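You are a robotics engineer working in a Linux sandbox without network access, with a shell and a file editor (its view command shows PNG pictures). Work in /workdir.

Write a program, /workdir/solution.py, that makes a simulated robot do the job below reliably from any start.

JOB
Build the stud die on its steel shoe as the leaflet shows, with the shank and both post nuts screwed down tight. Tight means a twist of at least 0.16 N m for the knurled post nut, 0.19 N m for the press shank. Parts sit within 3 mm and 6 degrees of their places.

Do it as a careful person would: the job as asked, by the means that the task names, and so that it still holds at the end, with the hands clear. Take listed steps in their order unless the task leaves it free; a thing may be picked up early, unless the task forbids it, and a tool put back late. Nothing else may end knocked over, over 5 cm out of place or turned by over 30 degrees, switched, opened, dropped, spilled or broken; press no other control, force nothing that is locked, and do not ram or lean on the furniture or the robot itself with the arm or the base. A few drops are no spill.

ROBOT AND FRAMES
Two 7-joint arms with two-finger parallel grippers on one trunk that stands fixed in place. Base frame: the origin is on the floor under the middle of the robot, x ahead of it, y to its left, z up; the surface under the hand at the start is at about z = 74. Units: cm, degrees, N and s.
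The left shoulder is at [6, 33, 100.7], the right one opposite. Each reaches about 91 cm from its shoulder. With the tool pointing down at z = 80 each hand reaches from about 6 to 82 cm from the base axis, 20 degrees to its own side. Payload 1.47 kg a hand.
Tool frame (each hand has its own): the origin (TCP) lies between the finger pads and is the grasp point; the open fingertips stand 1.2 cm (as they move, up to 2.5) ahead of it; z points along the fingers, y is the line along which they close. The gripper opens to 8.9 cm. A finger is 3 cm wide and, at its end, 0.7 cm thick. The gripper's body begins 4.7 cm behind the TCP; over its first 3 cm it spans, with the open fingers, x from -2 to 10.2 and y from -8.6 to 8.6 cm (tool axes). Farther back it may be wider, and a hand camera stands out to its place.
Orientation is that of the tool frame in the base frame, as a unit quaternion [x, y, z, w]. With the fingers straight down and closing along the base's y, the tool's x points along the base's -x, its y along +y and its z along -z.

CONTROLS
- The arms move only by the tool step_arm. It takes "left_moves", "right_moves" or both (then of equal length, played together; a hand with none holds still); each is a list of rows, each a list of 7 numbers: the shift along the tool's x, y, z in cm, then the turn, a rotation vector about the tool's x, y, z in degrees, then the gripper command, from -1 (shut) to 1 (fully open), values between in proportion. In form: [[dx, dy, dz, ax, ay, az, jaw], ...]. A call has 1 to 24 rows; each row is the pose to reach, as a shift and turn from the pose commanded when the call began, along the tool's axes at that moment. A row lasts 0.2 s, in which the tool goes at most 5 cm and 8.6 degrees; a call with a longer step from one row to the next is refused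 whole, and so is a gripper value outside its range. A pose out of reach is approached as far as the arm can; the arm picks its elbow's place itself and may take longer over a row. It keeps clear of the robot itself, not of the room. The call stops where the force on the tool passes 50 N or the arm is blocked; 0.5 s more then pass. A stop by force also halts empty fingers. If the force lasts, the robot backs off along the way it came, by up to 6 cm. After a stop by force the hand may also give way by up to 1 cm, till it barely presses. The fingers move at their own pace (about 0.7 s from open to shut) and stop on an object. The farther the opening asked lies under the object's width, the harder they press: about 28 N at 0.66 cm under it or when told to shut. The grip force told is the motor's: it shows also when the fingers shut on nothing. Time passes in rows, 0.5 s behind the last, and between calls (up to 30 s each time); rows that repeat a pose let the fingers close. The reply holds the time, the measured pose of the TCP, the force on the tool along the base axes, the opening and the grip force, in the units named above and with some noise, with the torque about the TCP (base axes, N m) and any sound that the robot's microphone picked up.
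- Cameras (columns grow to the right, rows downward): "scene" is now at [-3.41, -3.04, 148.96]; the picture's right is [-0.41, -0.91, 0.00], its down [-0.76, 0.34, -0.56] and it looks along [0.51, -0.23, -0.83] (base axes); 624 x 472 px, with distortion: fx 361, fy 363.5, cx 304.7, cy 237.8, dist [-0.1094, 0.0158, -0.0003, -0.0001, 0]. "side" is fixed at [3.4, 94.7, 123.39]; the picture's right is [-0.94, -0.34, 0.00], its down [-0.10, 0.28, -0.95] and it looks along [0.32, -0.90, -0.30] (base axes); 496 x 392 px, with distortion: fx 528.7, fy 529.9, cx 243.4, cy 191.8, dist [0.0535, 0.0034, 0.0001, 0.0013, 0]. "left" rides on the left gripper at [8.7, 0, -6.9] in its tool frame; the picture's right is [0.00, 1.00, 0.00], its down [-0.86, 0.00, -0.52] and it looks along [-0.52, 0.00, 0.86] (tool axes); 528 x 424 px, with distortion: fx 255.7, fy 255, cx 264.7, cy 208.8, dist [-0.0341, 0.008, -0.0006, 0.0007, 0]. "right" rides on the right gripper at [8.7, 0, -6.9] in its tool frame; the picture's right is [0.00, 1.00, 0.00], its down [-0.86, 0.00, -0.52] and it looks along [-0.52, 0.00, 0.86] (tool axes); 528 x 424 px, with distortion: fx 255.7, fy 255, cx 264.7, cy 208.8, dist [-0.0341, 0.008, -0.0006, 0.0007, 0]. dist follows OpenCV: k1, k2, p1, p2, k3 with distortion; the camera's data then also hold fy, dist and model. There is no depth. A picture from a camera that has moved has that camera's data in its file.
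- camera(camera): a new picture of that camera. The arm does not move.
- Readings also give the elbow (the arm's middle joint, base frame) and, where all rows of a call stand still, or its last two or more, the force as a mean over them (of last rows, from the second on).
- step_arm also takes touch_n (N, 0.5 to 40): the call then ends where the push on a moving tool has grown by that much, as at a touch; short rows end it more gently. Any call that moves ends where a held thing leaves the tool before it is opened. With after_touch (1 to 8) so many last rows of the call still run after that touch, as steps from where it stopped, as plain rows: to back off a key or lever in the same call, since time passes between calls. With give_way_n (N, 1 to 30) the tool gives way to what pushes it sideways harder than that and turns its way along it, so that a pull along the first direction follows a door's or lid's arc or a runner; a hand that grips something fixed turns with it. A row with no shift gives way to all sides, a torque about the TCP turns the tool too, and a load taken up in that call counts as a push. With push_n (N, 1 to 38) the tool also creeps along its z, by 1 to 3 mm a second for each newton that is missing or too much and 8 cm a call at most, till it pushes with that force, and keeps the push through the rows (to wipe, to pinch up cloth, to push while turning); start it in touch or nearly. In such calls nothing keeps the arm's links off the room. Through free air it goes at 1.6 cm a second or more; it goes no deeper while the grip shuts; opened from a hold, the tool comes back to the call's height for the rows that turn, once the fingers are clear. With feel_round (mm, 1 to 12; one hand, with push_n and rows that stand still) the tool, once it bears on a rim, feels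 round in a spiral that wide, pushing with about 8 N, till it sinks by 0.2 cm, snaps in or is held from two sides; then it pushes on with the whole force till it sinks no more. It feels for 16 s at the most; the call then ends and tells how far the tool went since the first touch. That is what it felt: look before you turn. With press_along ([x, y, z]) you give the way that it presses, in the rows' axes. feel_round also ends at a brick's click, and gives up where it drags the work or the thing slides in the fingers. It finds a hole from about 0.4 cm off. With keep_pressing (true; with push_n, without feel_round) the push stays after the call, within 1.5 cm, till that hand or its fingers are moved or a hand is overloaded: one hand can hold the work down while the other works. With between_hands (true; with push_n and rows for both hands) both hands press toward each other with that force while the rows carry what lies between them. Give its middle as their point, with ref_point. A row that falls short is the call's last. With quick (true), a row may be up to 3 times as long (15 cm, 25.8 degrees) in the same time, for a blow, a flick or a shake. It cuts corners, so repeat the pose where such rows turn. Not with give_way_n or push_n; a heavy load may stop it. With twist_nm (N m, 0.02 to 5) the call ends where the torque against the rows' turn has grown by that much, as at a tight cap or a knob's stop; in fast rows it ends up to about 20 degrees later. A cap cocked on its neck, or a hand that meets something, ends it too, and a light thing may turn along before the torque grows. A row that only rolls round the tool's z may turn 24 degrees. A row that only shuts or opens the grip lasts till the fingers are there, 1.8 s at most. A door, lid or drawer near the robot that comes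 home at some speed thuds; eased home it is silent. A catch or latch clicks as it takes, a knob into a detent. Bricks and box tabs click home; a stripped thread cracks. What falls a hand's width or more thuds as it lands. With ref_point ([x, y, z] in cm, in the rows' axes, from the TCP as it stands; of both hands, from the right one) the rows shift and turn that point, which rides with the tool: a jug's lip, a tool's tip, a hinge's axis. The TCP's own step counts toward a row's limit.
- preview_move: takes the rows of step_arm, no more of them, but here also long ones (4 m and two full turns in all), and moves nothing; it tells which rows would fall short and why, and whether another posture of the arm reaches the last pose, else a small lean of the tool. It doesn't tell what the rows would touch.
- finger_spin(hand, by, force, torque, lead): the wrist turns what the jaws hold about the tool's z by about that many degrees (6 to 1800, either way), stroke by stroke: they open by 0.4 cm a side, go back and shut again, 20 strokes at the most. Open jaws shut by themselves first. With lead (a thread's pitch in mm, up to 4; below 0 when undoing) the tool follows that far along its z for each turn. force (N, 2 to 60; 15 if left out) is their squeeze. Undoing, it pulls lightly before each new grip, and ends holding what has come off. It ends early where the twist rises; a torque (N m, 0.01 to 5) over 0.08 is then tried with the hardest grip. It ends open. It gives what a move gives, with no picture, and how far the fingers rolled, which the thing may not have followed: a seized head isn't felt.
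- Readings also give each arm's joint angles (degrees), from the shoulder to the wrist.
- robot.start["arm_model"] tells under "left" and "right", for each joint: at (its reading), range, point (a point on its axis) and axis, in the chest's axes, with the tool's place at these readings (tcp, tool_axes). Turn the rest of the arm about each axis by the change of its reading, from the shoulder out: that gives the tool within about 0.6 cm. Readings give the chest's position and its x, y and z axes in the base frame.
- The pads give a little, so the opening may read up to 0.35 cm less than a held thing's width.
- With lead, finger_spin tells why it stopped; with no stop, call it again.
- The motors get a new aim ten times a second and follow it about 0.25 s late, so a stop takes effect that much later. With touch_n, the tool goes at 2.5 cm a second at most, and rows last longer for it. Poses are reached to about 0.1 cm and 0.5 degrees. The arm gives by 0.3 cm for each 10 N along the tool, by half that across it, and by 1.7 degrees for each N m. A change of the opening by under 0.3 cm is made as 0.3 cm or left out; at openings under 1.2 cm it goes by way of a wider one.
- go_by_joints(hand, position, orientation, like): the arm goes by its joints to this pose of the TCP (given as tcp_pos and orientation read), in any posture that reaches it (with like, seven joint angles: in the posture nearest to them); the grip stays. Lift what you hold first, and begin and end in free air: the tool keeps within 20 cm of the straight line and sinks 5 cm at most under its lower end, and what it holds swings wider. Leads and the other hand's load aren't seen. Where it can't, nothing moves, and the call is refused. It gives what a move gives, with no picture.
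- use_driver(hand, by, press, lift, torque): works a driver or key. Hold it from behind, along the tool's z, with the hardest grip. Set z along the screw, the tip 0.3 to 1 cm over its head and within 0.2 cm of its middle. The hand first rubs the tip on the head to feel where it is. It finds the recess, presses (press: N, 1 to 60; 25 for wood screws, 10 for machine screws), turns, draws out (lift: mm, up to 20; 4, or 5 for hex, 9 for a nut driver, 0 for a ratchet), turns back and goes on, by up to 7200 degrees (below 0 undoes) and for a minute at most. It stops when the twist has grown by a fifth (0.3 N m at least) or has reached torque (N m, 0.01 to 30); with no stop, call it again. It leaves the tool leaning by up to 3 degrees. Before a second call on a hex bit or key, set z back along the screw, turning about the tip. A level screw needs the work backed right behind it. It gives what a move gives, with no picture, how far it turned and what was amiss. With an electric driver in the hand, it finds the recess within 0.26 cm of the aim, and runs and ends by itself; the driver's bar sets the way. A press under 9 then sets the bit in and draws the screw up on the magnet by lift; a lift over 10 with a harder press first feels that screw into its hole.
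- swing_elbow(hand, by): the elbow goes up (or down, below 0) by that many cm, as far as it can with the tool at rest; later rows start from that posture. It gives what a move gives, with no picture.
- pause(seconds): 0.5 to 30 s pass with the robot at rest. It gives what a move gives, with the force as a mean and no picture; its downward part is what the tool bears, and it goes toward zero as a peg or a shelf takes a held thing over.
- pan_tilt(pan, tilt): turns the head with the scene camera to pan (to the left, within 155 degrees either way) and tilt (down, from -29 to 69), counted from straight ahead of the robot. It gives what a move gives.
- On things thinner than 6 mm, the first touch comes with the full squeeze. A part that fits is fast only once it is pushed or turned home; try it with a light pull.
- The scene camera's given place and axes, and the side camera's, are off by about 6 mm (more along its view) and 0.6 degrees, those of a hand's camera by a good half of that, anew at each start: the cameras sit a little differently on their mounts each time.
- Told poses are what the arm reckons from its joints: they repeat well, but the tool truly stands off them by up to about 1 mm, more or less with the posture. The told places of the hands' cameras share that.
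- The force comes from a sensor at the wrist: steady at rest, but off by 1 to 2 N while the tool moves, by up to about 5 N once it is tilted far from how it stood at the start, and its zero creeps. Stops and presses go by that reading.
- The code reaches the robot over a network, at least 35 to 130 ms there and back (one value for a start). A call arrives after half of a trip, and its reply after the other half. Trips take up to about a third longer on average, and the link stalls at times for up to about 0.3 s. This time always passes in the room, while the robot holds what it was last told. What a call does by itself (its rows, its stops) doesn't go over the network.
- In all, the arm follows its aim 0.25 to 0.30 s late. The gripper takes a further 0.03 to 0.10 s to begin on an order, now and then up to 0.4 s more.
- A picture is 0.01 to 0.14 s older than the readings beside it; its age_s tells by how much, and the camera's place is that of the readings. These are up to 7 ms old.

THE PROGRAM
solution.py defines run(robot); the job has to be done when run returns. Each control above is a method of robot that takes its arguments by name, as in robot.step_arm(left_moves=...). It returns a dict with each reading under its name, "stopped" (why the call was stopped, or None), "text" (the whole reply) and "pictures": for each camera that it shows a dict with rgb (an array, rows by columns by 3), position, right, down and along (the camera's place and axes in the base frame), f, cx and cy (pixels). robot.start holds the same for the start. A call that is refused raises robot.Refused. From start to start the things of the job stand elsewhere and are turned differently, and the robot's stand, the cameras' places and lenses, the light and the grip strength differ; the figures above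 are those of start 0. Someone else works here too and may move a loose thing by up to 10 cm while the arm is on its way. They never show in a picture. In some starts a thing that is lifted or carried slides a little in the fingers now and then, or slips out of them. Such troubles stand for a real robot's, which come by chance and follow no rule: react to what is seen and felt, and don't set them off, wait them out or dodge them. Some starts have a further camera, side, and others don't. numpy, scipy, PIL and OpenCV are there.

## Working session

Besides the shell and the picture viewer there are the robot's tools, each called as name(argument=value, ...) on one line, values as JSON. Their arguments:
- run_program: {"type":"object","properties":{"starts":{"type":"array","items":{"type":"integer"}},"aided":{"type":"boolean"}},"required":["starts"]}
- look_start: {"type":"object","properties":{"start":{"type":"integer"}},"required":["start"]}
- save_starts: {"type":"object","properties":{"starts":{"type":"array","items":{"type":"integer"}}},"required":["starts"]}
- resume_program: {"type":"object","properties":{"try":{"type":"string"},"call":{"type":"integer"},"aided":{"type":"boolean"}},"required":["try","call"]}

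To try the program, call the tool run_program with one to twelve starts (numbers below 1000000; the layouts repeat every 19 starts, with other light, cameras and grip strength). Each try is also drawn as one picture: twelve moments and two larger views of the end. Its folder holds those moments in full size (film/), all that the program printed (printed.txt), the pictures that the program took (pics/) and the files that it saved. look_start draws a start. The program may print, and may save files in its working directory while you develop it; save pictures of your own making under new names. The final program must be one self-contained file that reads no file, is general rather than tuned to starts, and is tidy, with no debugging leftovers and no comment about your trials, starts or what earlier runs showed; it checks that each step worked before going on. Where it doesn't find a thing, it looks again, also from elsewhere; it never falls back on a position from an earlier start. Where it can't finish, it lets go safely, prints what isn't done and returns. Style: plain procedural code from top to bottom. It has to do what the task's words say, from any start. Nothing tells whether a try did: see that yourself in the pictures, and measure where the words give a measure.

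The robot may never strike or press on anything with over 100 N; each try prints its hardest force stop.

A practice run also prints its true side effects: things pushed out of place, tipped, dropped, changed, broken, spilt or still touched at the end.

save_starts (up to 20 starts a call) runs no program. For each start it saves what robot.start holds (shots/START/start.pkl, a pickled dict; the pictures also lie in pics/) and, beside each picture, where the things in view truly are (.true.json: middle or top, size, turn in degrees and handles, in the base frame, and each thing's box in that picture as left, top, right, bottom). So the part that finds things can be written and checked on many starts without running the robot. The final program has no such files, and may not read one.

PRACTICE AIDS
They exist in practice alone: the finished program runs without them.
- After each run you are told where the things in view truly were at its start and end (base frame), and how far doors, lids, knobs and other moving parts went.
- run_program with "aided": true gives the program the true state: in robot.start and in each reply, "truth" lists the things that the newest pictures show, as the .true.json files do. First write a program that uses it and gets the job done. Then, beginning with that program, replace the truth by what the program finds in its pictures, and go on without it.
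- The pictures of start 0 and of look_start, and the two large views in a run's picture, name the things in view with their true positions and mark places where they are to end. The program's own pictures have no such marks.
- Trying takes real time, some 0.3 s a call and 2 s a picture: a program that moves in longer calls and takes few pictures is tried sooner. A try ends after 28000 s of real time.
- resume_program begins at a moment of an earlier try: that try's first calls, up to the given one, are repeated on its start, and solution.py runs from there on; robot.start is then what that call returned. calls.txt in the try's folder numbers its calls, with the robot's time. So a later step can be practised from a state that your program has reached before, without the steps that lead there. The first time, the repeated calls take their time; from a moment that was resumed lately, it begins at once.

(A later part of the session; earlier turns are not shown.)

run_program(starts=[76,77,78,79,80,81,82,83,84,85], aided=true)

```text
start 76: the program ran to its end; ended at 1866 s after 689 calls; force stops 0; side effects: none; picture: runs/021_start76/film.png
truly, at the start (base frame, cm): bronze pilot middle [36.5, -0.9, 75.6], turned 69.0 degrees; nest pin middle [52.0, 7.0, 76.0], turned -90.0 degrees; nest pin middle [52.0, 3.0, 76.0], turned -90.0 degrees; nest pin middle [52.0, -1.0, 76.0], turned -90.0 degrees; nest pin middle [52.0, -5.0, 76.0], turned -90.0 degrees; punch plate middle [35.9, -27.3, 76.1], turned -80.0 degrees; keeper plate middle [37.9, -61.1, 74.5], turned -116.0 degrees; anvil middle [34.2, -7.3, 75.3], turned 154.0 degrees; stop collar middle [60.8, -22.7, 75.3], turned -19.0 degrees; die spring middle [53.3, -50.2, 76.2], turned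 -16.0 degrees; punch middle [56.0, 7.0, 76.7], turned -90.0 degrees; headed dowel middle [56.0, -1.0, 76.4], turned -90.0 degrees; anvil middle [40.4, 15.2, 75.3], turned 163.0 degrees; stop collar middle [36.4, 9.3, 75.3], turned -175.0 degrees; die spring middle [59.8, -28.4, 76.2], turned -134.0 degrees; punch middle [56.0, 3.0, 76.7], turned -90.0 degrees
truly, at the end (base frame, cm): bronze pilot middle [50.0, -30.0, 76.9], turned 10.0 degrees; nest pin middle [53.1, -33.8, 77.0], turned -80.0 degrees; nest pin middle [46.9, -33.8, 77.0], turned -129.0 degrees; nest pin middle [53.1, -26.2, 77.0], turned -110.0 degrees; nest pin middle [46.9, -26.1, 77.0], turned -130.0 degrees; punch plate middle [50.0, -30.0, 85.6], turned -90.0 degrees; keeper plate middle [49.9, -30.0, 86.3], turned 90.0 degrees; anvil middle [50.0, -25.4, 76.6], turned 174.0 degrees; stop collar middle [50.0, -38.8, 77.8], turned -73.0 degrees; die spring middle [50.0, -21.2, 81.2], turned 20.0 degrees; punch middle [50.0, -25.4, 83.3], turned -100.0 degrees; headed dowel middle [49.9, -27.5, 85.9], turned -80.0 degrees; anvil middle [50.1, -34.6, 76.6], turned 47.0 degrees; stop collar middle [50.0, -21.2, 77.8], turned 164.0 degrees; die spring middle [50.0, -38.8, 81.2], turned -69.0 degrees; punch middle [50.0, -34.6, 83.3], turned 110.0 degrees
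the part slipped out of the fingers; looking again / the anvil was not gripped; looking again / the part slipped out of the fingers; looking again / the part slipped out of the fingers; looking again / the part slipped out of the fingers; looking again / the part slipped out of the fingers; looking again / the punch is not seen at its seat; looking again / The die is built, and the shank and both nuts are tight.

start 77: the program ran to its end; ended at 1704 s after 579 calls; force stops 0; side effects: none; picture: runs/021_start77/film.png
truly, at the start (base frame, cm): bronze pilot middle [63.1, 15.2, 75.6], turned -65.0 degrees; nest pin middle [52.0, 17.0, 76.0], turned -90.0 degrees; nest pin middle [52.0, 13.0, 76.0], turned -90.0 degrees; nest pin middle [52.0, 9.0, 76.0], turned -90.0 degrees; nest pin middle [52.0, 5.0, 76.0], turned -90.0 degrees; punch plate middle [35.4, -20.5, 76.1], turned -85.0 degrees; keeper plate middle [47.4, -48.2, 74.5], turned -21.0 degrees; anvil middle [41.8, 1.2, 75.3], turned -174.0 degrees; stop collar middle [51.7, -3.3, 75.3], turned 128.0 degrees; die spring middle [62.3, -26.7, 76.2], turned -145.0 degrees; punch middle [56.0, 17.0, 76.7], turned -90.0 degrees; headed dowel middle [56.0, 9.0, 76.4], turned -90.0 degrees; anvil middle [60.9, -8.6, 75.3], turned -68.0 degrees; stop collar middle [37.1, 15.4, 75.3], turned -129.0 degrees; die spring middle [40.9, -37.7, 76.2], turned -34.0 degrees; punch middle [56.0, 13.0, 76.7], turned -90.0 degrees
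truly, at the end (base frame, cm): bronze pilot middle [50.0, -20.0, 76.9], turned -104.0 degrees; nest pin middle [53.1, -23.7, 77.0], turned -80.0 degrees; nest pin middle [46.9, -23.8, 77.0], turned -130.0 degrees; nest pin middle [53.1, -16.2, 77.0], turned 50.0 degrees; nest pin middle [46.9, -16.2, 77.0], turned -120.0 degrees; punch plate middle [50.0, -20.0, 85.6], turned -90.0 degrees; keeper plate middle [50.0, -20.0, 86.3], turned 90.0 degrees; anvil middle [50.0, -15.4, 76.6], turned -155.0 degrees; stop collar middle [50.0, -28.8, 77.8], turned 54.0 degrees; die spring middle [50.1, -28.8, 81.2], turned -144.0 degrees; punch middle [50.0, -24.6, 83.3], turned -51.0 degrees; headed dowel middle [50.0, -17.5, 85.9], turned -91.0 degrees; anvil middle [50.0, -24.5, 76.6], turned -148.0 degrees; stop collar middle [50.0, -11.2, 77.8], turned -153.0 degrees; die spring middle [50.0, -11.2, 81.2], turned 5.0 degrees; punch middle [50.0, -15.4, 83.3], turned -110.0 degrees
the part slipped out of the fingers; looking again / the part slipped out of the fingers; looking again / The die is built, and the shank and both nuts are tight.

start 78: the program ran to its end; ended at 704 s after 398 calls; force stops 0; side effects: none; picture: runs/021_start78/film.png
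truly, at the start (base frame, cm): bronze pilot middle [40.8, -16.3, 75.6], turned 68.0 degrees; nest pin middle [57.0, 7.0, 76.0], turned -90.0 degrees; nest pin middle [57.0, 3.0, 76.0], turned -90.0 degrees; nest pin middle [57.0, -1.0, 76.0], turned -90.0 degrees; nest pin middle [57.0, -5.0, 76.0], turned -90.0 degrees; punch plate middle [42.2, -37.2, 76.1], turned -83.0 degrees; keeper plate middle [57.8, -72.7, 74.5], turned -7.0 degrees; anvil middle [48.4, 0.1, 75.3], turned -110.0 degrees; stop collar middle [68.2, -7.2, 75.3], turned 10.0 degrees; die spring middle [58.2, -49.5, 76.2], turned -81.0 degrees; punch middle [61.0, 7.0, 76.7], turned -90.0 degrees; headed dowel middle [61.0, -1.0, 76.4], turned -90.0 degrees; anvil middle [65.3, 13.4, 75.3], turned -77.0 degrees; stop collar middle [41.1, -1.0, 75.3], turned -115.0 degrees; die spring middle [35.3, -55.9, 76.2], turned -133.0 degrees; punch middle [61.0, 3.0, 76.7], turned -90.0 degrees
truly, at the end (base frame, cm): bronze pilot middle [40.8, -16.3, 75.6], turned 68.0 degrees; nest pin middle [57.0, 7.0, 76.0], turned -90.0 degrees; nest pin middle [57.0, 3.0, 76.0], turned -90.0 degrees; nest pin middle [57.0, -1.0, 76.0], turned -90.0 degrees; nest pin middle [57.0, -5.0, 76.0], turned -90.0 degrees; punch plate middle [42.2, -37.2, 76.1], turned -83.0 degrees; keeper plate middle [57.8, -72.7, 74.5], turned -7.0 degrees; anvil middle [48.4, 0.1, 75.3], turned -110.0 degrees; stop collar middle [68.2, -7.2, 75.3], turned 10.0 degrees; die spring middle [58.2, -49.5, 76.2], turned -81.0 degrees; punch middle [61.0, 7.0, 76.7], turned -90.0 degrees; headed dowel middle [61.0, -1.0, 76.4], turned -90.0 degrees; anvil middle [55.2, -25.4, 77.3], turned -83.0 degrees; stop collar middle [41.1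, -1.0, 75.3], turned -115.0 degrees; die spring middle [35.3, -55.9, 76.2], turned -133.0 degrees; punch middle [61.0, 3.0, 76.7], turned -90.0 degrees
the part slipped out of the fingers; looking again / the anvil cannot be reached; looking again / the anvil was not gripped; looking again / the anvil is not where it was; looking again / the anvil is not where it was; looking again / the anvil cannot be reached; looking again / the anvil was not gripped; looking again / the anvil is not where it was; looking again / the anvil cannot be reached; looking again / the fingers met something beside the anvil; looking again / the anvil was not gripped

start 79: the program ran to its end; ended at 702 s after 396 calls; force stops 0; side effects: none; picture: runs/021_start79/film.png
truly, at the start (base frame, cm): bronze pilot middle [43.1, 22.7, 75.6], turned 148.0 degrees; nest pin middle [57.0, 17.0, 76.0], turned -90.0 degrees; nest pin middle [57.0, 13.0, 76.0], turned -90.0 degrees; nest pin middle [57.0, 9.0, 76.0], turned -90.0 degrees; nest pin middle [57.0, 5.0, 76.0], turned -90.0 degrees; punch plate middle [41.4, -10.6, 76.1], turned -78.0 degrees; keeper plate middle [44.9, -64.5, 74.5], turned -95.0 degrees; anvil middle [67.7, 22.0, 75.3], turned -156.0 degrees; stop collar middle [73.6, 12.4, 75.3], turned 71.0 degrees; die spring middle [44.9, -43.4, 76.2], turned 85.0 degrees; punch middle [61.0, 17.0, 76.7], turned -90.0 degrees; headed dowel middle [61.0, 9.0, 76.4], turned -90.0 degrees; anvil middle [75.0, 4.6, 75.3], turned -11.0 degrees; stop collar middle [62.5, -10.4, 75.3], turned -42.0 degrees; die spring middle [38.9, -47.1, 76.2], turned 159.0 degrees; punch middle [61.0, 13.0, 76.7], turned -90.0 degrees
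truly, at the end (base frame, cm): bronze pilot middle [43.1, 22.7, 75.6], turned 148.0 degrees; nest pin middle [57.0, 17.0, 76.0], turned -90.0 degrees; nest pin middle [57.0, 13.0, 76.0], turned -90.0 degrees; nest pin middle [57.0, 9.0, 76.0], turned -90.0 degrees; nest pin middle [57.0, 5.0, 76.0], turned -90.0 degrees; punch plate middle [41.4, -10.6, 76.1], turned -78.0 degrees; keeper plate middle [44.9, -64.5, 74.5], turned -95.0 degrees; anvil middle [53.0, 2.4, 75.1], turned 163.0 degrees; stop collar middle [73.6, 12.4, 75.3], turned 71.0 degrees; die spring middle [44.9, -43.4, 76.2], turned 85.0 degrees; punch middle [61.0, 17.0, 76.7], turned -90.0 degrees; headed dowel middle [61.0, 9.0, 76.4], turned -90.0 degrees; anvil middle [75.0, 4.6, 75.3], turned -11.0 degrees; stop collar middle [62.5, -10.4, 75.3], turned -42.0 degrees; die spring middle [38.9, -47.1, 76.2], turned 159.0 degrees; punch middle [61.0, 13.0, 76.7], turned -90.0 degrees
the part slipped out of the fingers; looking again / the anvil was not gripped; looking again / the anvil cannot be reached; looking again / the anvil cannot be reached; looking again / the anvil cannot be reached; looking again / the anvil was not gripped; looking again / the anvil was not gripped; looking again / the anvil was not gripped; looking again / the anvil cannot be reached; looking again / the anvil was not gripped; looking again / the anvil is not where it was; looking again / the a

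start 80: the program ran to its end; ended at 997 s after 535 calls; force stops 0; side effects: none; picture: runs/021_start80/film.png
truly, at the start (base frame, cm): bronze pilot middle [41.9, 0.9, 75.6], turned 147.0 degrees; nest pin middle [47.0, 22.0, 76.0], turned -90.0 degrees; nest pin middle [47.0, 18.0, 76.0], turned -90.0 degrees; nest pin middle [47.0, 14.0, 76.0], turned -90.0 degrees; nest pin middle [47.0, 10.0, 76.0], turned -90.0 degrees; punch plate middle [31.4, -15.2, 76.1], turned -83.0 degrees; keeper plate middle [56.3, -16.7, 74.5], turned -57.0 degrees; anvil middle [28.0, 13.5, 75.3], turned -151.0 degrees; stop collar middle [42.5, 29.2, 75.3], turned 173.0 degrees; die spring middle [54.0, -28.6, 76.2], turned 29.0 degrees; punch middle [51.0, 22.0, 76.7], turned -90.0 degrees; headed dowel middle [51.0, 14.0, 76.4], turned -90.0 degrees; anvil middle [31.1, 2.7, 75.3], turned -48.0 degrees; stop collar middle [33.8, 11.1, 75.3], turned -65.0 degrees; die spring middle [50.4, -52.2, 76.2], turned -113.0 degrees; punch middle [51.0, 18.0, 76.7], turned -90.0 degrees
truly, at the end (base frame, cm): bronze pilot middle [45.0, -15.0, 76.9], turned 127.0 degrees; nest pin middle [47.3, -19.0, 77.5], turned -162.0 degrees; nest pin middle [41.9, -18.8, 77.0], turned -110.0 degrees; nest pin middle [48.1, -11.1, 77.0], turned 50.0 degrees; nest pin middle [41.9, -11.2, 77.0], turned -130.0 degrees; punch plate middle [31.4, -15.2, 76.1], turned -83.0 degrees; keeper plate middle [56.3, -16.7, 74.5], turned -57.0 degrees; anvil middle [45.0, -10.4, 76.6], turned -155.0 degrees; stop collar middle [42.5, 29.2, 75.3], turned 173.0 degrees; die spring middle [54.0, -28.6, 76.2], turned 29.0 degrees; punch middle [51.0, 22.0, 76.7], turned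 -90.0 degrees; headed dowel middle [51.0, 14.0, 76.4], turned -90.0 degrees; anvil middle [44.9, -19.6, 76.6], turned -158.0 degrees; stop collar middle [33.8, 11.1, 75.3], turned -65.0 degrees; die spring middle [50.4, -52.2, 76.2], turned -113.0 degrees; punch middle [51.0, 18.0, 76.7], turned -90.0 degrees
the part slipped out of the fingers; looking again / the part slipped out of the fingers; looking again / the nest pin is not where it was; looking again / the nest pin is not where it was; looking again / the nest pin was not gripped; looking again / the nest pin is not where it was; looking again / the nest pin is not where it was; looking again / the nest pin is not where it was; looking again / the nest pin was not gripped; looking again / the nest pin is not where it was; looking again / th

start 81: the program ran to its end; ended at 1850 s after 987 calls; force stops 2, the hardest at 52 N; side effects: none; picture: runs/021_start81/film.png
truly, at the start (base frame, cm): bronze pilot middle [41.0, -0.7, 75.6], turned -90.0 degrees; nest pin middle [57.0, 22.0, 76.0], turned -90.0 degrees; nest pin middle [57.0, 18.0, 76.0], turned -90.0 degrees; nest pin middle [57.0, 14.0, 76.0], turned -90.0 degrees; nest pin middle [57.0, 10.0, 76.0], turned -90.0 degrees; punch plate middle [43.7, -19.8, 76.1], turned -91.0 degrees; keeper plate middle [46.2, -55.6, 74.5], turned 69.0 degrees; anvil middle [60.3, 2.2, 75.3], turned -161.0 degrees; stop collar middle [52.8, 3.5, 75.3], turned -154.0 degrees; die spring middle [47.7, -40.7, 76.2], turned 106.0 degrees; punch middle [61.0, 22.0, 76.7], turned -90.0 degrees; headed dowel middle [61.0, 14.0, 76.4], turned -90.0 degrees; anvil middle [65.4, -11.5, 75.3], turned -75.0 degrees; stop collar middle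 [80.3, 16.5, 75.3], turned 78.0 degrees; die spring middle [57.1, -47.8, 76.2], turned 115.0 degrees; punch middle [61.0, 18.0, 76.7], turned -90.0 degrees
truly, at the end (base frame, cm): bronze pilot middle [55.0, -15.0, 76.9], turned -70.0 degrees; nest pin middle [58.1, -18.8, 77.0], turned 10.0 degrees; nest pin middle [51.9, -18.8, 77.0], turned -110.0 degrees; nest pin middle [58.1, -11.2, 77.0], turned 50.0 degrees; nest pin middle [51.9, -11.1, 77.0], turned -124.0 degrees; punch plate middle [55.0, -15.0, 85.6], turned -90.0 degrees; keeper plate middle [55.1, -15.0, 86.3], turned -90.0 degrees; anvil middle [55.0, -19.6, 76.6], turned 126.0 degrees; stop collar middle [55.0, -6.2, 77.8], turned -162.0 degrees; die spring middle [55.0, -6.2, 81.2], turned 145.0 degrees; punch middle [54.9, -19.6, 83.3], turned -146.0 degrees; headed dowel middle [61.0, 14.0, 76.4], turned -90.0 degrees; anvil middle [55.0, -10.4, 76.6], turned -35.0 degrees; stop collar middle [55.0, -23.8, 77.8], turned -91.0 degrees; die spring middle [55.0, -23.8, 81.2], turned 167.0 degrees; punch middle [55.0, -10.4, 83.3], turned -78.0 degrees
the part slipped out of the fingers; looking again / the part slipped out of the fingers; looking again / the anvil does not go home; looking again / the anvil is not where it was; looking again / the part slipped out of the fingers; looking again / the part slipped out of the fingers; looking again / go_by_joints was refused: it found no way there; nothing moved; looking again / the part slipped out of the fingers; looking again / the part slipped out of the fingers; looking again / the part sl

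start 82: the program ran to its end; ended at 2404 s after 990 calls; force stops 0; side effects: none; picture: runs/021_start82/film.png
truly, at the start (base frame, cm): bronze pilot middle [64.1, -17.5, 75.6], turned 65.0 degrees; nest pin middle [57.0, 12.0, 76.0], turned -90.0 degrees; nest pin middle [57.0, 8.0, 76.0], turned -90.0 degrees; nest pin middle [57.0, 4.0, 76.0], turned -90.0 degrees; nest pin middle [57.0, 0.0, 76.0], turned -90.0 degrees; punch plate middle [43.4, -21.9, 76.1], turned -95.0 degrees; keeper plate middle [53.8, -62.7, 74.5], turned -158.0 degrees; anvil middle [55.2, -10.3, 75.3], turned 52.0 degrees; stop collar middle [45.8, 2.6, 75.3], turned -26.0 degrees; die spring middle [70.5, -48.9, 76.2], turned -168.0 degrees; punch middle [61.0, 12.0, 76.7], turned -90.0 degrees; headed dowel middle [61.0, 4.0, 76.4], turned -90.0 degrees; anvil middle [70.8, -11.1, 75.3], turned 99.0 degrees; stop collar middle [43.1, 12.0, 75.3], turned 146.0 degrees; die spring middle [66.2, -34.4, 76.2], turned -114.0 degrees; punch middle [61.0, 8.0, 76.7], turned -90.0 degrees
truly, at the end (base frame, cm): bronze pilot middle [55.0, -25.0, 76.9], turned -177.0 degrees; nest pin middle [58.1, -28.8, 77.0], turned -80.0 degrees; nest pin middle [51.9, -28.8, 77.0], turned -120.0 degrees; nest pin middle [58.1, -21.2, 77.0], turned -110.0 degrees; nest pin middle [51.9, -21.2, 77.0], turned -130.0 degrees; punch plate middle [55.0, -25.0, 85.6], turned -90.0 degrees; keeper plate middle [55.0, -25.0, 86.3], turned -90.0 degrees; anvil middle [55.0, -29.6, 76.6], turned -131.0 degrees; stop collar middle [55.0, -33.8, 77.8], turned -70.0 degrees; die spring middle [55.0, -33.8, 81.2], turned -157.0 degrees; punch middle [55.0, -29.6, 83.3], turned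 152.0 degrees; headed dowel middle [55.0, -22.5, 85.9], turned -103.0 degrees; anvil middle [55.0, -20.4, 76.6], turned 169.0 degrees; stop collar middle [55.0, -16.2, 77.8], turned 122.0 degrees; die spring middle [55.0, -16.2, 81.2], turned -88.0 degrees; punch middle [55.0, -20.4, 83.3], turned -101.0 degrees
the anvil was not gripped; looking again / the part slipped out of the fingers; looking again / the part slipped out of the fingers; looking again / the bronze pilot is not seen at its seat; looking again / the bronze pilot is not seen at its seat; looking again / the part slipped out of the fingers; looking again / the part slipped out of the fingers; looking again / the part slipped out of the fingers; looking again / the headed dowel was not gripped; looking again / the headed dowel was not g

start 83: the program ran to its end; ended at 1550 s after 778 calls; force stops 0; side effects: none; picture: runs/021_start83/film.png
truly, at the start (base frame, cm): bronze pilot middle [40.2, 14.1, 75.6], turned -45.0 degrees; nest pin middle [52.0, 27.0, 76.0], turned -90.0 degrees; nest pin middle [52.0, 23.0, 76.0], turned -90.0 degrees; nest pin middle [52.0, 19.0, 76.0], turned -90.0 degrees; nest pin middle [52.0, 15.0, 76.0], turned -90.0 degrees; punch plate middle [34.9, -7.8, 76.1], turned -86.0 degrees; keeper plate middle [39.0, -34.5, 74.5], turned -13.0 degrees; anvil middle [42.3, 2.9, 75.3], turned 83.0 degrees; stop collar middle [35.3, 35.0, 75.3], turned -153.0 degrees; die spring middle [57.2, 5.3, 76.2], turned -148.0 degrees; punch middle [56.0, 27.0, 76.7], turned -90.0 degrees; headed dowel middle [56.0, 19.0, 76.4], turned -90.0 degrees; anvil middle [47.2, 9.4, 75.3], turned 9.0 degrees; stop collar middle [69.0, 20.0, 75.3], turned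 -150.0 degrees; die spring middle [56.8, -27.7, 76.2], turned -114.0 degrees; punch middle [56.0, 23.0, 76.7], turned -90.0 degrees
truly, at the end (base frame, cm): bronze pilot middle [50.0, -10.0, 76.9], turned -35.0 degrees; nest pin middle [53.1, -13.8, 77.0], turned 80.0 degrees; nest pin middle [46.9, -13.8, 77.0], turned -110.0 degrees; nest pin middle [53.1, -6.2, 77.0], turned 50.0 degrees; nest pin middle [46.9, -6.2, 77.0], turned -120.0 degrees; punch plate middle [50.0, -10.0, 85.6], turned -90.0 degrees; keeper plate middle [50.0, -10.0, 86.3], turned 90.0 degrees; anvil middle [50.0, -14.6, 76.6], turned 23.0 degrees; stop collar middle [50.0, -18.8, 77.8], turned 98.0 degrees; die spring middle [50.0, -1.3, 81.2], turned -148.0 degrees; punch middle [50.0, -14.6, 83.3], turned -160.0 degrees; headed dowel middle [50.0, -12.4, 85.9], turned -160.0 degrees; anvil middle [50.0, -5.4, 76.6], turned 20.0 degrees; stop collar middle [50.0, -1.2, 77.8], turned 136.0 degrees; die spring middle [50.0, -18.8, 81.2], turned -104.0 degrees; punch middle [50.0, -5.3, 83.3], turned -79.0 degrees
the part slipped out of the fingers; looking again / the part slipped out of the fingers; looking again / the part slipped out of the fingers; looking again / the shank is not where it was; looking again / the shank is not where it was; looking again / the shank is not where it was; looking again / the shank was not gripped; looking again / the shank is not where it was; looking again / the shank is not where it was; looking again / the shank is not where it was; looking again / the shank is not

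start 84: the program ran to its end; ended at 733 s after 403 calls; force stops 0; side effects: none; picture: runs/021_start84/film.png
truly, at the start (base frame, cm): bronze pilot middle [39.3, 0.4, 75.6], turned 106.0 degrees; nest pin middle [47.0, 7.0, 76.0], turned -90.0 degrees; nest pin middle [47.0, 3.0, 76.0], turned -90.0 degrees; nest pin middle [47.0, -1.0, 76.0], turned -90.0 degrees; nest pin middle [47.0, -5.0, 76.0], turned -90.0 degrees; punch plate middle [34.2, -37.6, 76.1], turned -82.0 degrees; keeper plate middle [41.9, -63.5, 74.5], turned 163.0 degrees; anvil middle [29.1, -23.7, 75.3], turned 180.0 degrees; stop collar middle [62.0, -9.5, 75.3], turned -130.0 degrees; die spring middle [61.1, -39.9, 76.2], turned -3.0 degrees; punch middle [51.0, 7.0, 76.7], turned -90.0 degrees; headed dowel middle [51.0, -1.0, 76.4], turned -90.0 degrees; anvil middle [41.0, 9.0, 75.3], turned -119.0 degrees; stop collar middle [33.4, -13.8, 75.3], turned -25.0 degrees; die spring middle [31.0, -52.5, 76.2], turned 54.0 degrees; punch middle [51.0, 3.0, 76.7], turned -90.0 degrees
truly, at the end (base frame, cm): bronze pilot middle [39.3, 0.4, 75.6], turned 106.0 degrees; nest pin middle [47.0, 7.0, 76.0], turned -90.0 degrees; nest pin middle [47.0, 3.0, 76.0], turned -90.0 degrees; nest pin middle [47.0, -1.0, 76.0], turned -90.0 degrees; nest pin middle [47.0, -5.0, 76.0], turned -90.0 degrees; punch plate middle [34.2, -37.6, 76.1], turned -82.0 degrees; keeper plate middle [41.9, -63.5, 74.5], turned 163.0 degrees; anvil middle [29.1, -23.7, 75.3], turned 180.0 degrees; stop collar middle [62.0, -9.5, 75.3], turned -130.0 degrees; die spring middle [61.1, -39.9, 76.2], turned -3.0 degrees; punch middle [51.0, 7.0, 76.7], turned -90.0 degrees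; headed dowel middle [51.0, -1.0, 76.4], turned -90.0 degrees; anvil middle [43.4, -5.9, 75.1], turned -157.0 degrees; stop collar middle [33.4, -13.8, 75.3], turned -25.0 degrees; die spring middle [31.0, -52.5, 76.2], turned 54.0 degrees; punch middle [51.0, 3.0, 76.7], turned -90.0 degrees
the part slipped out of the fingers; looking again / the part slipped out of the fingers; looking again / the anvil cannot be reached; looking again / the anvil cannot be reached; looking again / the anvil was not gripped; looking again / the anvil was not gripped; looking again / the anvil is not where it was; looking again / the anvil was not gripped; looking again / the anvil cannot be reached; looking again / the anvil is not where it was; looking again / the anvil is not where it was; looki

start 85: the program ran to its end; ended at 2016 s after 752 calls; force stops 0; side effects: none; picture: runs/021_start85/film.png
truly, at the start (base frame, cm): bronze pilot middle [57.0, 21.3, 75.6], turned -50.0 degrees; nest pin middle [67.0, 27.0, 76.0], turned -90.0 degrees; nest pin middle [67.0, 23.0, 76.0], turned -90.0 degrees; nest pin middle [67.0, 19.0, 76.0], turned -90.0 degrees; nest pin middle [67.0, 15.0, 76.0], turned -90.0 degrees; punch plate middle [53.3, -12.4, 76.1], turned -104.0 degrees; keeper plate middle [61.5, -38.1, 74.5], turned 174.0 degrees; anvil middle [79.8, 11.8, 75.3], turned 109.0 degrees; stop collar middle [55.7, 7.6, 75.3], turned -38.0 degrees; die spring middle [86.3, -48.1, 76.2], turned 48.0 degrees; punch middle [71.0, 27.0, 76.7], turned -90.0 degrees; headed dowel middle [71.0, 19.0, 76.4], turned -90.0 degrees; anvil middle [63.4, 7.8, 75.3], turned -2.0 degrees; stop collar middle [69.1, 4.7, 75.3], turned 113.0 degrees;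 die spring middle [49.2, -36.3, 76.2], turned -130.0 degrees; punch middle [71.0, 23.0, 76.7], turned -90.0 degrees
truly, at the end (base frame, cm): bronze pilot middle [65.0, -10.0, 76.9], turned -40.0 degrees; nest pin middle [68.1, -13.8, 77.0], turned -144.0 degrees; nest pin middle [68.1, -6.2, 77.0], turned -3.0 degrees; nest pin middle [61.9, -13.8, 77.0], turned -90.0 degrees; nest pin middle [61.9, -6.2, 77.0], turned -140.0 degrees; punch plate middle [65.0, -10.0, 85.6], turned -90.0 degrees; keeper plate middle [65.0, -10.0, 86.3], turned -90.0 degrees; anvil middle [65.0, -14.6, 76.6], turned 90.0 degrees; stop collar middle [65.0, -1.2, 77.8], turned -46.0 degrees; die spring middle [65.1, -18.8, 81.2], turned 74.0 degrees; punch middle [65.0, -14.6, 83.3], turned -158.0 degrees; headed dowel middle [65.0, -7.5, 85.9], turned -91.0 degrees; anvil middle [65.0, -5.4, 76.6], turned 66.0 degrees; stop collar middle [65.0, -18.8, 77.8], turned 151.0 degrees; die spring middle [65.0, -1.2, 81.2], turned -102.0 degrees; punch middle [65.0, -5.4, 83.3], turned -91.0 degrees
the part slipped out of the fingers; looking again / the nest pin is not where it was; looking again / the part slipped out of the fingers; looking again / the part slipped out of the fingers; looking again / the right arm was stopped on its way: stopped in row 24 (right hand): the arm was blocked  / the right arm was stopped on its way: stopped in row 2 (right hand): the arm was blocked;  / the right arm was stopped on its way: stopped in row 4 (right hand): the arm was blocked;  / the right ar
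```

```bash
cd /workdir; grep -hE "^(EMPTY|HOME)" runs/021_*/out.txt | sed 's/  inspect//' | awk '{k=$1" "$2" "$3; if ($3 ~ /^-?[0-9]/) {k=$1" "$2; s=$3; u=$4} else {s=$4; u=$5}; a[k]=a[k]" "s"/"u} END{for(k in a) print k":"a[k]}' | sort -k2; grep -hE "^HOME" runs/021_start7[67]/out.txt
```

```text
EMPTY anvil: 0.39/0.31 0.43/0.25 0.44/0.31 0.47/0.33 0.39/0.19 0.44/0.24 0.43/0.28
HOME anvil: 0.94/0.84 0.86/0.77 0.78/0.7 0.79/0.69 0.88/0.78 0.83/0.68 0.86/0.78
EMPTY bronze pilot: 0.18/0.22 0.19/0.18 0.18/0.3 0.19/0.28 0.17/0.22 0.18/0.2 0.26/0.27
HOME bronze pilot: 0.94/0.95 0.93/0.97 0.92/0.96 0.94/0.94 0.91/1.0 0.94/0.95 0.93/1.0
EMPTY die spring: 0.08/0.29 0.11/0.21 0.16/0.27 0.07/0.27 0.21/0.28 0.15/0.31
HOME die spring: 0.52/0.68 0.54/0.62 0.55/0.65 0.5/0.66 0.55/0.69 0.56/0.68
EMPTY headed dowel: 0.19/0.31 0.22/0.26 0.23/0.35 0.17/0.22 0.24/0.18
HOME headed dowel: 0.87/0.72 0.93/0.65 0.95/0.89 0.84/0.68 0.7/0.83
EMPTY keeper plate: 0.19/0.31 0.14/0.2 0.15/0.25 0.15/0.2 0.15/0.27 0.16/0.18
HOME keeper plate: 0.82/0.7 0.84/0.68 0.8/0.63 0.82/0.67 0.83/0.72 0.82/0.73
EMPTY nest pin: 0.47/0.26 0.53/0.29 0.53/0.36 0.5/0.32 0.46/0.23 0.52/0.3 0.66/0.32
HOME nest pin: 0.68/0.45 0.66/0.53 0.68/0.5 0.72/0.48 0.74/0.45 0.93/0.92
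EMPTY post nut: 0.25/0.36 0.25/0.25 0.24/0.27 0.24/0.28
HOME post nut: 0.8/0.85 0.79/0.83 0.81/0.85 0.77/0.83
EMPTY punch plate: 0.3/0.27 0.26/0.19 0.25/0.22 0.31/0.21 0.25/0.17 0.27/0.22
HOME punch plate: 0.83/0.83 0.81/0.78 0.78/0.68 0.8/0.81 0.81/0.75 0.8/0.79
EMPTY punch: 0.31/0.29 0.31/0.2 0.29/0.3 0.31/0.2 0.29/0.25 0.26/0.12
HOME punch: 0.85/0.71 0.88/0.79 0.88/0.76 0.88/0.77 0.86/0.77 0.74/0.83
EMPTY shank: 0.19/0.28 0.19/0.26 0.19/0.31 0.13/0.28 0.28/0.23
HOME shank: 0.8/0.76 0.84/0.78 0.81/0.69 0.85/0.71
EMPTY stop collar: 0.23/0.32 0.2/0.22 0.22/0.24 0.17/0.21 0.2/0.36 0.23/0.28
HOME stop collar: 0.59/0.58 0.58/0.48 0.58/0.57 0.63/0.63 0.6/0.55 0.59/0.7
HOME  inspect anvil 0.94 0.84 [0. 0. 0.] [ 0.04 -0.01 -0.04] -90.1
HOME  inspect bronze pilot 0.94 0.95 [0. 0. 0.] [-0.02  0.01 -0.06] -90.1
HOME  inspect nest pin 0.68 0.45 [0. 0. 0.] [-0.08 -0.05  0.12] -90.1
HOME  inspect stop collar 0.59 0.58 [0.  0.1 0. ] [ 0.01  0.04 -0.1 ] -90.1
HOME  inspect die spring 0.52 0.68 [0. 0. 0.] [-0.05 -0.   -0.06] -90.1
HOME  inspect punch plate 0.83 0.83 [0. 0. 0.] [ 0.02 -0.01  0.02] 0.2
HOME  inspect punch 0.85 0.71 [0. 0. 0.] [-0.03  0.01 -0.04] -90.5
HOME  inspect keeper plate 0.82 0.7 [0. 0. 0.] [-0.02 -0.06 -0.09] -0.2
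HOME  inspect headed dowel 0.87 0.72 [ 0.  -0.1  0. ] [-0.02 -0.06 -0.04] -90.4
HOME  inspect shank 0.8 0.76 [-0.1  0.   0. ] [-0.06 -0.03  0.1 ] -90.4
HOME  inspect post nut 0.8 0.85 [0.   0.   0.25] [0.01 0.04 0.24] -90.1
HOME  inspect anvil 0.86 0.77 [0. 0. 0.] [-0.01 -0.    0.01] -90.2
HOME  inspect bronze pilot 0.93 0.97 [0. 0. 0.] [ 0.    0.02 -0.05] -90.0
HOME  inspect nest pin 0.66 0.53 [0.   0.1  0.25] [0.06 0.02 0.14] -90.2
HOME  inspect stop collar 0.58 0.48 [-0.2  0.   0. ] [-0.09 -0.04 -0.02] -90.2
HOME  inspect die spring 0.54 0.62 [0. 0. 0.] [-0.03  0.03 -0.06] -90.2
HOME  inspect punch plate 0.81 0.78 [0. 0. 0.] [ 0.   -0.06  0.03] 0.1
HOME  inspect punch 0.88 0.79 [0.1 0.  0. ] [0.02 0.04 0.1 ] -90.3
HOME  inspect keeper plate 0.84 0.68 [0. 0. 0.] [ 0.07 -0.04  0.03] -0.1
HOME  inspect headed dowel 0.93 0.65 [-0.1  0.1  0. ] [-0.06  0.05  0.02] -90.2
HOME  inspect shank 0.84 0.78 [-0.1   0.    0.25] [-0.06  0.01  0.23] -90.2
HOME  inspect post nut 0.79 0.83 [0.   0.   0.25] [-0.02  0.01  0.33] -90.2
```

```bash
cd /workdir; for s in 78 79 84; do echo == $s; grep -vE "^  (again|down)|^TROUBLE|^cal" runs/021_start$s/out.txt | cut -c1-230 | head -34; done
```

```text
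== 78
plate [93, 39] plate [82, 23] spring [92, 91, 56] pilot [91, 38] nut [97, 96, 70] collar [87, 81, 47] anvil [94, 82, 61] shank [60, 33] dowel [91, 91, 32] pin [93, 93, 92, 91, 52] punch [79, 78, 44] 
anvil 77.3 call 44
  sight anvil right 10 0.0 220 0.8 0.93 0.84 [ 0.1 -0. ] -0.0
  grip 2.36 [-0.25 -0.    4.08] [-0.2, -0.1, 0.4] [21.6, 70.6, 38.8, 48.2, -40.9, 61.1, 12.0]
the part slipped out of the fingers; looking again
  inspect anvil 0.44 0.31 [ 0.2  -0.3   0.75] [ 0.21 -0.34  0.83] -90.0
  strays anvil [(False, [54.5, 23.5, 74.0], 0.0, 0.63, 0.32), (False, [64.4, 23.5, 74.0], 0.0, 0.58, 0.29), (False, [55.2, -25.7, 76.5], 0.0, 0.44, 0.26), (False, [34.2, 10.5, 74.0], 0.0, 0.49, 0.24)]
  truth {(48.4, 0.1, 75.3): 0, (55.2, -25.4, 77.3): 69}
the anvil cannot be reached; looking again
  inspect anvil 0.35 0.25 [0.4  0.1  0.75] [0.51 0.   0.7 ] -90.0
  strays anvil [(False, [64.2, 23.3, 74.0], 0.0, 0.73, np.float64(0.44)), (True, [67.0, 23.2, 74.0], 0.0, 0.53, 0.35), (True, [51.8, 23.4, 74.0], 0.0, 0.53, 0.34), (False, [67.0, 22.9, 74.0], 0.0, 0.47, np.float64(0.29))]
  truth {(48.4, 0.1, 75.3): 0, (55.2, -25.4, 77.3): 69}
  sight anvil right 45 0.9 270 7.1 0.7 0.31 [0.3  0.42] 0.0
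  grip 0.0 [-0.48 -0.    4.31] [0.3, -0.4, 0.3] [21.2, 73.1, 30.9, 53.7, 18.2, 35.3, -77.9]
the anvil was not gripped; looking again
  inspect anvil 0.45 0.37 [ 0.4 -0.3  1. ] [ 0.41 -0.34  0.98] -90.0
  strays anvil [(False, [55.3, -27.5, 76.5], 0.0, 0.44, np.float64(0.28)), (False, [58.0, -25.3, 75.3], 0.0, 0.45, np.float64(0.27)), (False, [55.2, -32.3, 76.5], 0.0, 0.43, np.float64(0.26)), (False, [58.0, -25.1, 76.5], 0.0, 0.4
  truth {(48.4, 0.1, 75.3): 0, (55.2, -25.4, 77.3): 69}
  sight anvil right 10 0.0 230 0.9 0.47 0.22 [ 0.06 -1.56] 0.0
the anvil is not where it was; looking again
  inspect anvil 0.43 0.33 [ 0.3 -0.3  1. ] [ 0.39 -0.37  0.97] -90.0
  strays anvil [(False, [55.1, -25.9, 76.5], 0.0, 0.42, np.float64(0.26)), (False, [34.1, 10.4, 74.0], 0.0, 0.5, np.float64(0.24)), (False, [57.9, -38.4, 76.5], 0.0, 0.45, np.float64(0.24)), (False, [34.1, -19.4, 74.0], 0.0, 0.47,
  truth {(48.4, 0.1, 75.3): 0, (55.2, -25.4, 77.3): 69}
  sight anvil right 10 0.0 230 1.1 0.48 0.39 [0.04 0.94] -0.0
the anvil is not where it was; looking again
  inspect anvil 0.44 0.35 [ 0.4  -0.2   1.25] [ 0.41 -0.28  1.16] -90.0
  strays anvil [(True, [67.0, 23.2, 74.0], 0.0, 0.54, 0.36), (True, [52.0, 23.2, 74.0], 0.0, 0.51, 0.32), (False, [52.0, 23.0, 74.0], 0.0, 0.47, np.float64(0.31)), (False, [58.1, -26.2, 75.3], 0.0, 0.5, np.float64(0.28))]
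  truth {(48.4, 0.1, 75.3): 0, (55.2, -25.4, 77.3): 69}
the anvil cannot be reached; looking again
  inspect anvil 0.36 0.31 [-0.4  0.1  0. ] [-0.36 -0.    0.11] -90.0
  strays anvil [(False, [55.1, -32.4, 76.5], 0.0, 0.43, np.float64(0.27)), (False, [58.0, -25.1, 76.5], 0.0, 0.45, np.float64(0.26)), (False, [53.3, -35.8, 76.5], 0.0, 0.42, np.float64(0.26)), (False, [58.0, -25.4, 75.3], 0.0, 0.4
  truth {(48.4, 0.1, 75.3): 0, (55.2, -25.4, 77.3): 69}
  sight anvil right 10 0.0 140 0.8 0.49 0.27 [0.06 0.72] 0.0
  grip 0.0 [-0.31  0.    4.12] [-0.2, -0.2, 0.0] [2.4, 14.4, 0.9, 130.6, -15.0, 28.5, 56.2]
== 79
plate [92, 40] plate [85, 27] spring [93, 90, 51] pilot [93, 36] nut [97, 96, 64] collar [85, 80, 51] anvil [87, 86, 62] shank [62, 33] dowel [96, 93, 31] pin [94, 94, 93, 90, 52] punch [83, 82, 42] 
anvil 77.4 call 44
  sight anvil left 10 0.0 170 1.4 0.82 0.71 [-0.06 -0.09] 0.0
  grip 2.31 [-0.31  0.    4.07] [0.3, 0.2, 0.0] [23.5, 37.9, -15.0, 100.3, 15.6, 33.8, -9.9]
the part slipped out of the fingers; looking again
  inspect anvil 0.41 0.32 [ 0.6  -0.6   1.25] [ 0.69 -0.69  1.45] -90.0
  strays anvil [(True, [52.7, 3.4, 74.0], 120.0, 0.68, 0.68), (False, [54.6, 33.5, 74.0], 0.0, 0.62, 0.32), (False, [64.5, 33.5, 74.0], 0.0, 0.62, 0.31), (False, [34.3, -13.2, 74.0], 0.0, 0.52, 0.29)]
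  truth {(52.7, 3.5, 75.1): 90, (75.0, 4.6, 75.3): 0}
  sight anvil right 45 0.9 120 6.6 0.83 1.0 [0.06 0.18] 7.5
  grip 0.0 [1.59 0.   4.27] [-0.1, 0.0, -0.2] [-78.9, -85.5, 104.6, 82.7, 36.8, 67.8, 87.6]
the anvil was not gripped; looking again
  inspect anvil 0.42 0.28 [0.5 0.2 0. ] [ 0.46  0.19 -0.03] -90.1
  strays anvil [(True, [53.1, 2.4, 74.0], 70.0, 0.72, np.float64(0.72)), (False, [54.5, 33.3, 74.0], 0.0, 0.74, 0.43), (False, [64.5, 33.3, 74.0], 0.0, 0.66, 0.35), (True, [51.3, 33.9, 74.0], 0.0, 0.53, np.float64(0.32))]
  truth {(53.0, 2.4, 75.1): 90, (75.0, 4.6, 75.3): 0}
the anvil cannot be reached; looking again
  inspect anvil 0.43 0.33 [ 0.6  -0.6   1.25] [ 0.68 -0.68  1.42] -90.0
  strays anvil [(True, [53.0, 2.4, 74.0], 70.0, 0.73, np.float64(0.52)), (False, [54.4, 33.6, 74.0], 0.0, 0.61, 0.3), (False, [64.5, 33.6, 74.0], 0.0, 0.6, 0.29), (False, [55.5, -14.4, 76.5], 0.0, 0.45, 0.27)]
  truth {(53.0, 2.4, 75.1): 90, (75.0, 4.6, 75.3): 0}
the anvil cannot be reached; looking again
  inspect anvil 0.4 0.25 [0.5 0.2 0. ] [ 0.46  0.22 -0.01] -90.1
  strays anvil [(True, [53.1, 2.4, 74.0], 70.0, 0.74, np.float64(0.34)), (False, [54.5, 33.5, 74.0], 0.0, 0.62, 0.31), (False, [64.5, 33.5, 74.0], 0.0, 0.61, 0.3), (False, [34.3, -13.4, 74.0], 0.0, 0.52, 0.29)]
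  truth {(53.0, 2.4, 75.1): 90, (75.0, 4.6, 75.3): 0}
the anvil cannot be reached; looking again
  inspect anvil 0.43 0.34 [ 0.6 -0.6  1. ] [ 0.6  -0.67  1.26] -90.0
  strays anvil [(False, [54.4, 33.2, 74.0], 0.0, 0.74, 0.43), (False, [64.6, 33.3, 74.0], 0.0, 0.65, 0.34), (True, [51.3, 33.9, 74.0], 0.0, 0.53, np.float64(0.32)), (True, [44.6, 33.7, 74.0], 60.0, 0.39, np.float64(0.3))]
  truth {(53.0, 2.4, 75.1): 90, (75.0, 4.6, 75.3): 0}
  sight anvil right 45 0.9 270 7.0 0.7 0.41 [-0.09  0.57] 0.0
  grip 0.0 [-0.46  0.    4.28] [0.0, -0.4, 0.2] [32.2, 70.2, 30.2, 61.2, 17.8, 23.1, -69.1]
the anvil was not gripped; looking again
  inspect anvil 0.39 0.29 [-0.6   0.6   0.75] [-0.66  0.7   1.05] -90.1
  strays anvil [(False, [64.5, 33.5, 74.0], 0.0, 0.59, np.float64(0.28)), (False, [55.4, -14.5, 76.5], 0.0, 0.45, np.float64(0.28)), (False, [32.1, 5.0, 74.0], 0.0, 0.42, np.float64(0.27)), (False, [52.8, -14.6, 76.5], 0.0, 0.41, 
  truth {(53.0, 2.4, 75.1): 90, (75.0, 4.6, 75.3): 0}
  sight anvil left 45 0.9 270 7.8 0.69 0.29 [0.06 0.24] 0.0
  grip 0.0 [-0.54 -0.    4.28] [0.5, 0.2, -0.5] [-113.7, -99.6, 90.5, 85.1, 55.9, 75.8, 77.2]
== 84
plate [92, 44] plate [85, 26] spring [93, 86, 52] pilot [94, 39] nut [97, 96, 71] collar [89, 87, 46] anvil [96, 86, 63] shank [63, 32] dowel [91, 91, 31] pin [94, 93, 93, 93, 49] punch [78, 76, 40] 
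anvil 79.0 call 44
  sight anvil right 10 0.0 210 0.8 0.92 0.82 [0.03 0.11] 0.0
  grip 2.32 [-0.23 -0.    4.07] [0.0, 0.1, 0.2] [8.8, 34.2, 43.8, 117.5, -47.3, 35.6, 54.0]
the part slipped out of the fingers; looking again
  inspect anvil 0.4 0.21 [-0.1 -0.6  0. ] [-0.02 -0.62  0.34] -90.0
  strays anvil [(True, [40.2, 5.7, 74.0], 60.0, 0.78, 0.78), (False, [54.5, 23.3, 74.0], 0.0, 0.6, 0.29), (False, [44.6, 23.4, 74.0], 0.0, 0.6, 0.29), (False, [44.9, -34.4, 75.3], 0.0, 0.44, 0.23)]
  truth {(29.1, -23.7, 75.3): 0, (40.1, 5.8, 75.1): 90}
  sight anvil right 0 0.0 240 0.3 0.65 1.0 [-0.24  0.12] 0.0
  grip 2.39 [-1.4  -0.    1.51] [0.1, -0.1, 0.2] [12.0, 33.4, 38.4, 116.1, -31.3, 41.0, 10.5]
the part slipped out of the fingers; looking again
  inspect anvil 0.4 0.17 [-0.1 -0.6  0. ] [-0.03 -0.45 -0.03] -90.0
  strays anvil [(True, [43.4, -6.1, 74.0], 110.0, 0.61, 0.61), (False, [54.2, 23.1, 74.0], 0.0, 0.74, 0.43), (False, [44.8, 23.1, 74.0], 0.0, 0.67, 0.36), (True, [57.0, 23.0, 74.0], 0.0, 0.53, 0.34)]
  truth {(29.1, -23.7, 75.3): 0, (43.4, -5.9, 75.1): 90}
the anvil cannot be reached; looking again
  inspect anvil 0.42 0.45 [ 0.4 -0.6  1. ] [ 0.43 -0.66  1.36] -89.9
  strays anvil [(True, [43.5, -6.0, 74.0], 110.0, 0.63, np.float64(0.43)), (False, [44.5, 23.4, 74.0], 0.0, 0.61, 0.29), (True, [47.6, -42.4, 76.5], 0.0, 0.38, np.float64(0.29)), (False, [54.4, 23.4, 74.0], 0.0, 0.58, 0.28)]
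  truth {(29.1, -23.7, 75.3): 0, (43.4, -5.9, 75.1): 90}
the anvil cannot be reached; looking again
  inspect anvil 0.39 0.18 [-0.1 -0.6  0. ] [-0.07 -0.59  0.37] -90.0
  strays anvil [(False, [54.5, 23.2, 74.0], 0.0, 0.61, 0.31), (False, [44.5, 23.3, 74.0], 0.0, 0.61, 0.3), (False, [42.1, -33.8, 75.3], 0.0, 0.49, 0.26), (False, [41.8, -26.3, 75.3], 0.0, 0.47, 0.24)]
  truth {(29.1, -23.7, 75.3): 0, (43.4, -5.9, 75.1): 90}
  sight anvil right 45 0.9 270 7.0 0.71 0.35 [-0.    0.57] 0.0
  grip 0.0 [-0.53 -0.    4.32] [-0.1, -0.3, 0.3] [19.3, 56.8, 32.5, 86.2, 35.1, 18.2, -89.2]
the anvil was not gripped; looking again
  inspect anvil 0.41 0.18 [-0.1 -0.6  0. ] [-0.03 -0.6   0.34] -90.0
  strays anvil [(False, [44.8, 23.1, 74.0], 0.0, 0.69, np.float64(0.37)), (True, [57.2, 23.0, 74.0], 0.0, 0.56, np.float64(0.37)), (True, [42.2, 23.0, 74.0], 0.0, 0.53, np.float64(0.32)), (False, [41.8, 23.2, 74.0], 0.0, 0.48, np.
  truth {(29.1, -23.7, 75.3): 0, (43.4, -5.9, 75.1): 90}
  sight anvil right 45 0.9 270 7.0 0.71 0.35 [-0.44  0.7 ] -0.0
  grip 0.0 [-0.56  0.    4.31] [-0.4, 0.0, 0.2] [56.0, 40.9, -6.1, 100.8, 91.9, 29.4, -118.8]
the anvil was not gripped; looking again
  inspect anvil 0.42 0.22 [-0.1 -0.6  0. ] [ 0.01 -0.58  0.25] -90.0
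  strays anvil [(False, [45.7, -24.5, 76.5], 0.0, 0.43, np.float64(0.26)), (False, [45.4, -35.5, 76.5], 0.0, 0.43, np.float64(0.26)), (False, [23.9, -13.0, 74.0], 0.0, 0.42, np.float64(0.26)), (False, [43.2, -24.4, 76.5], 0.0, 0.4
  truth {(29.1, -23.7, 75.3): 0, (43.4, -5.9, 75.1): 90}
```

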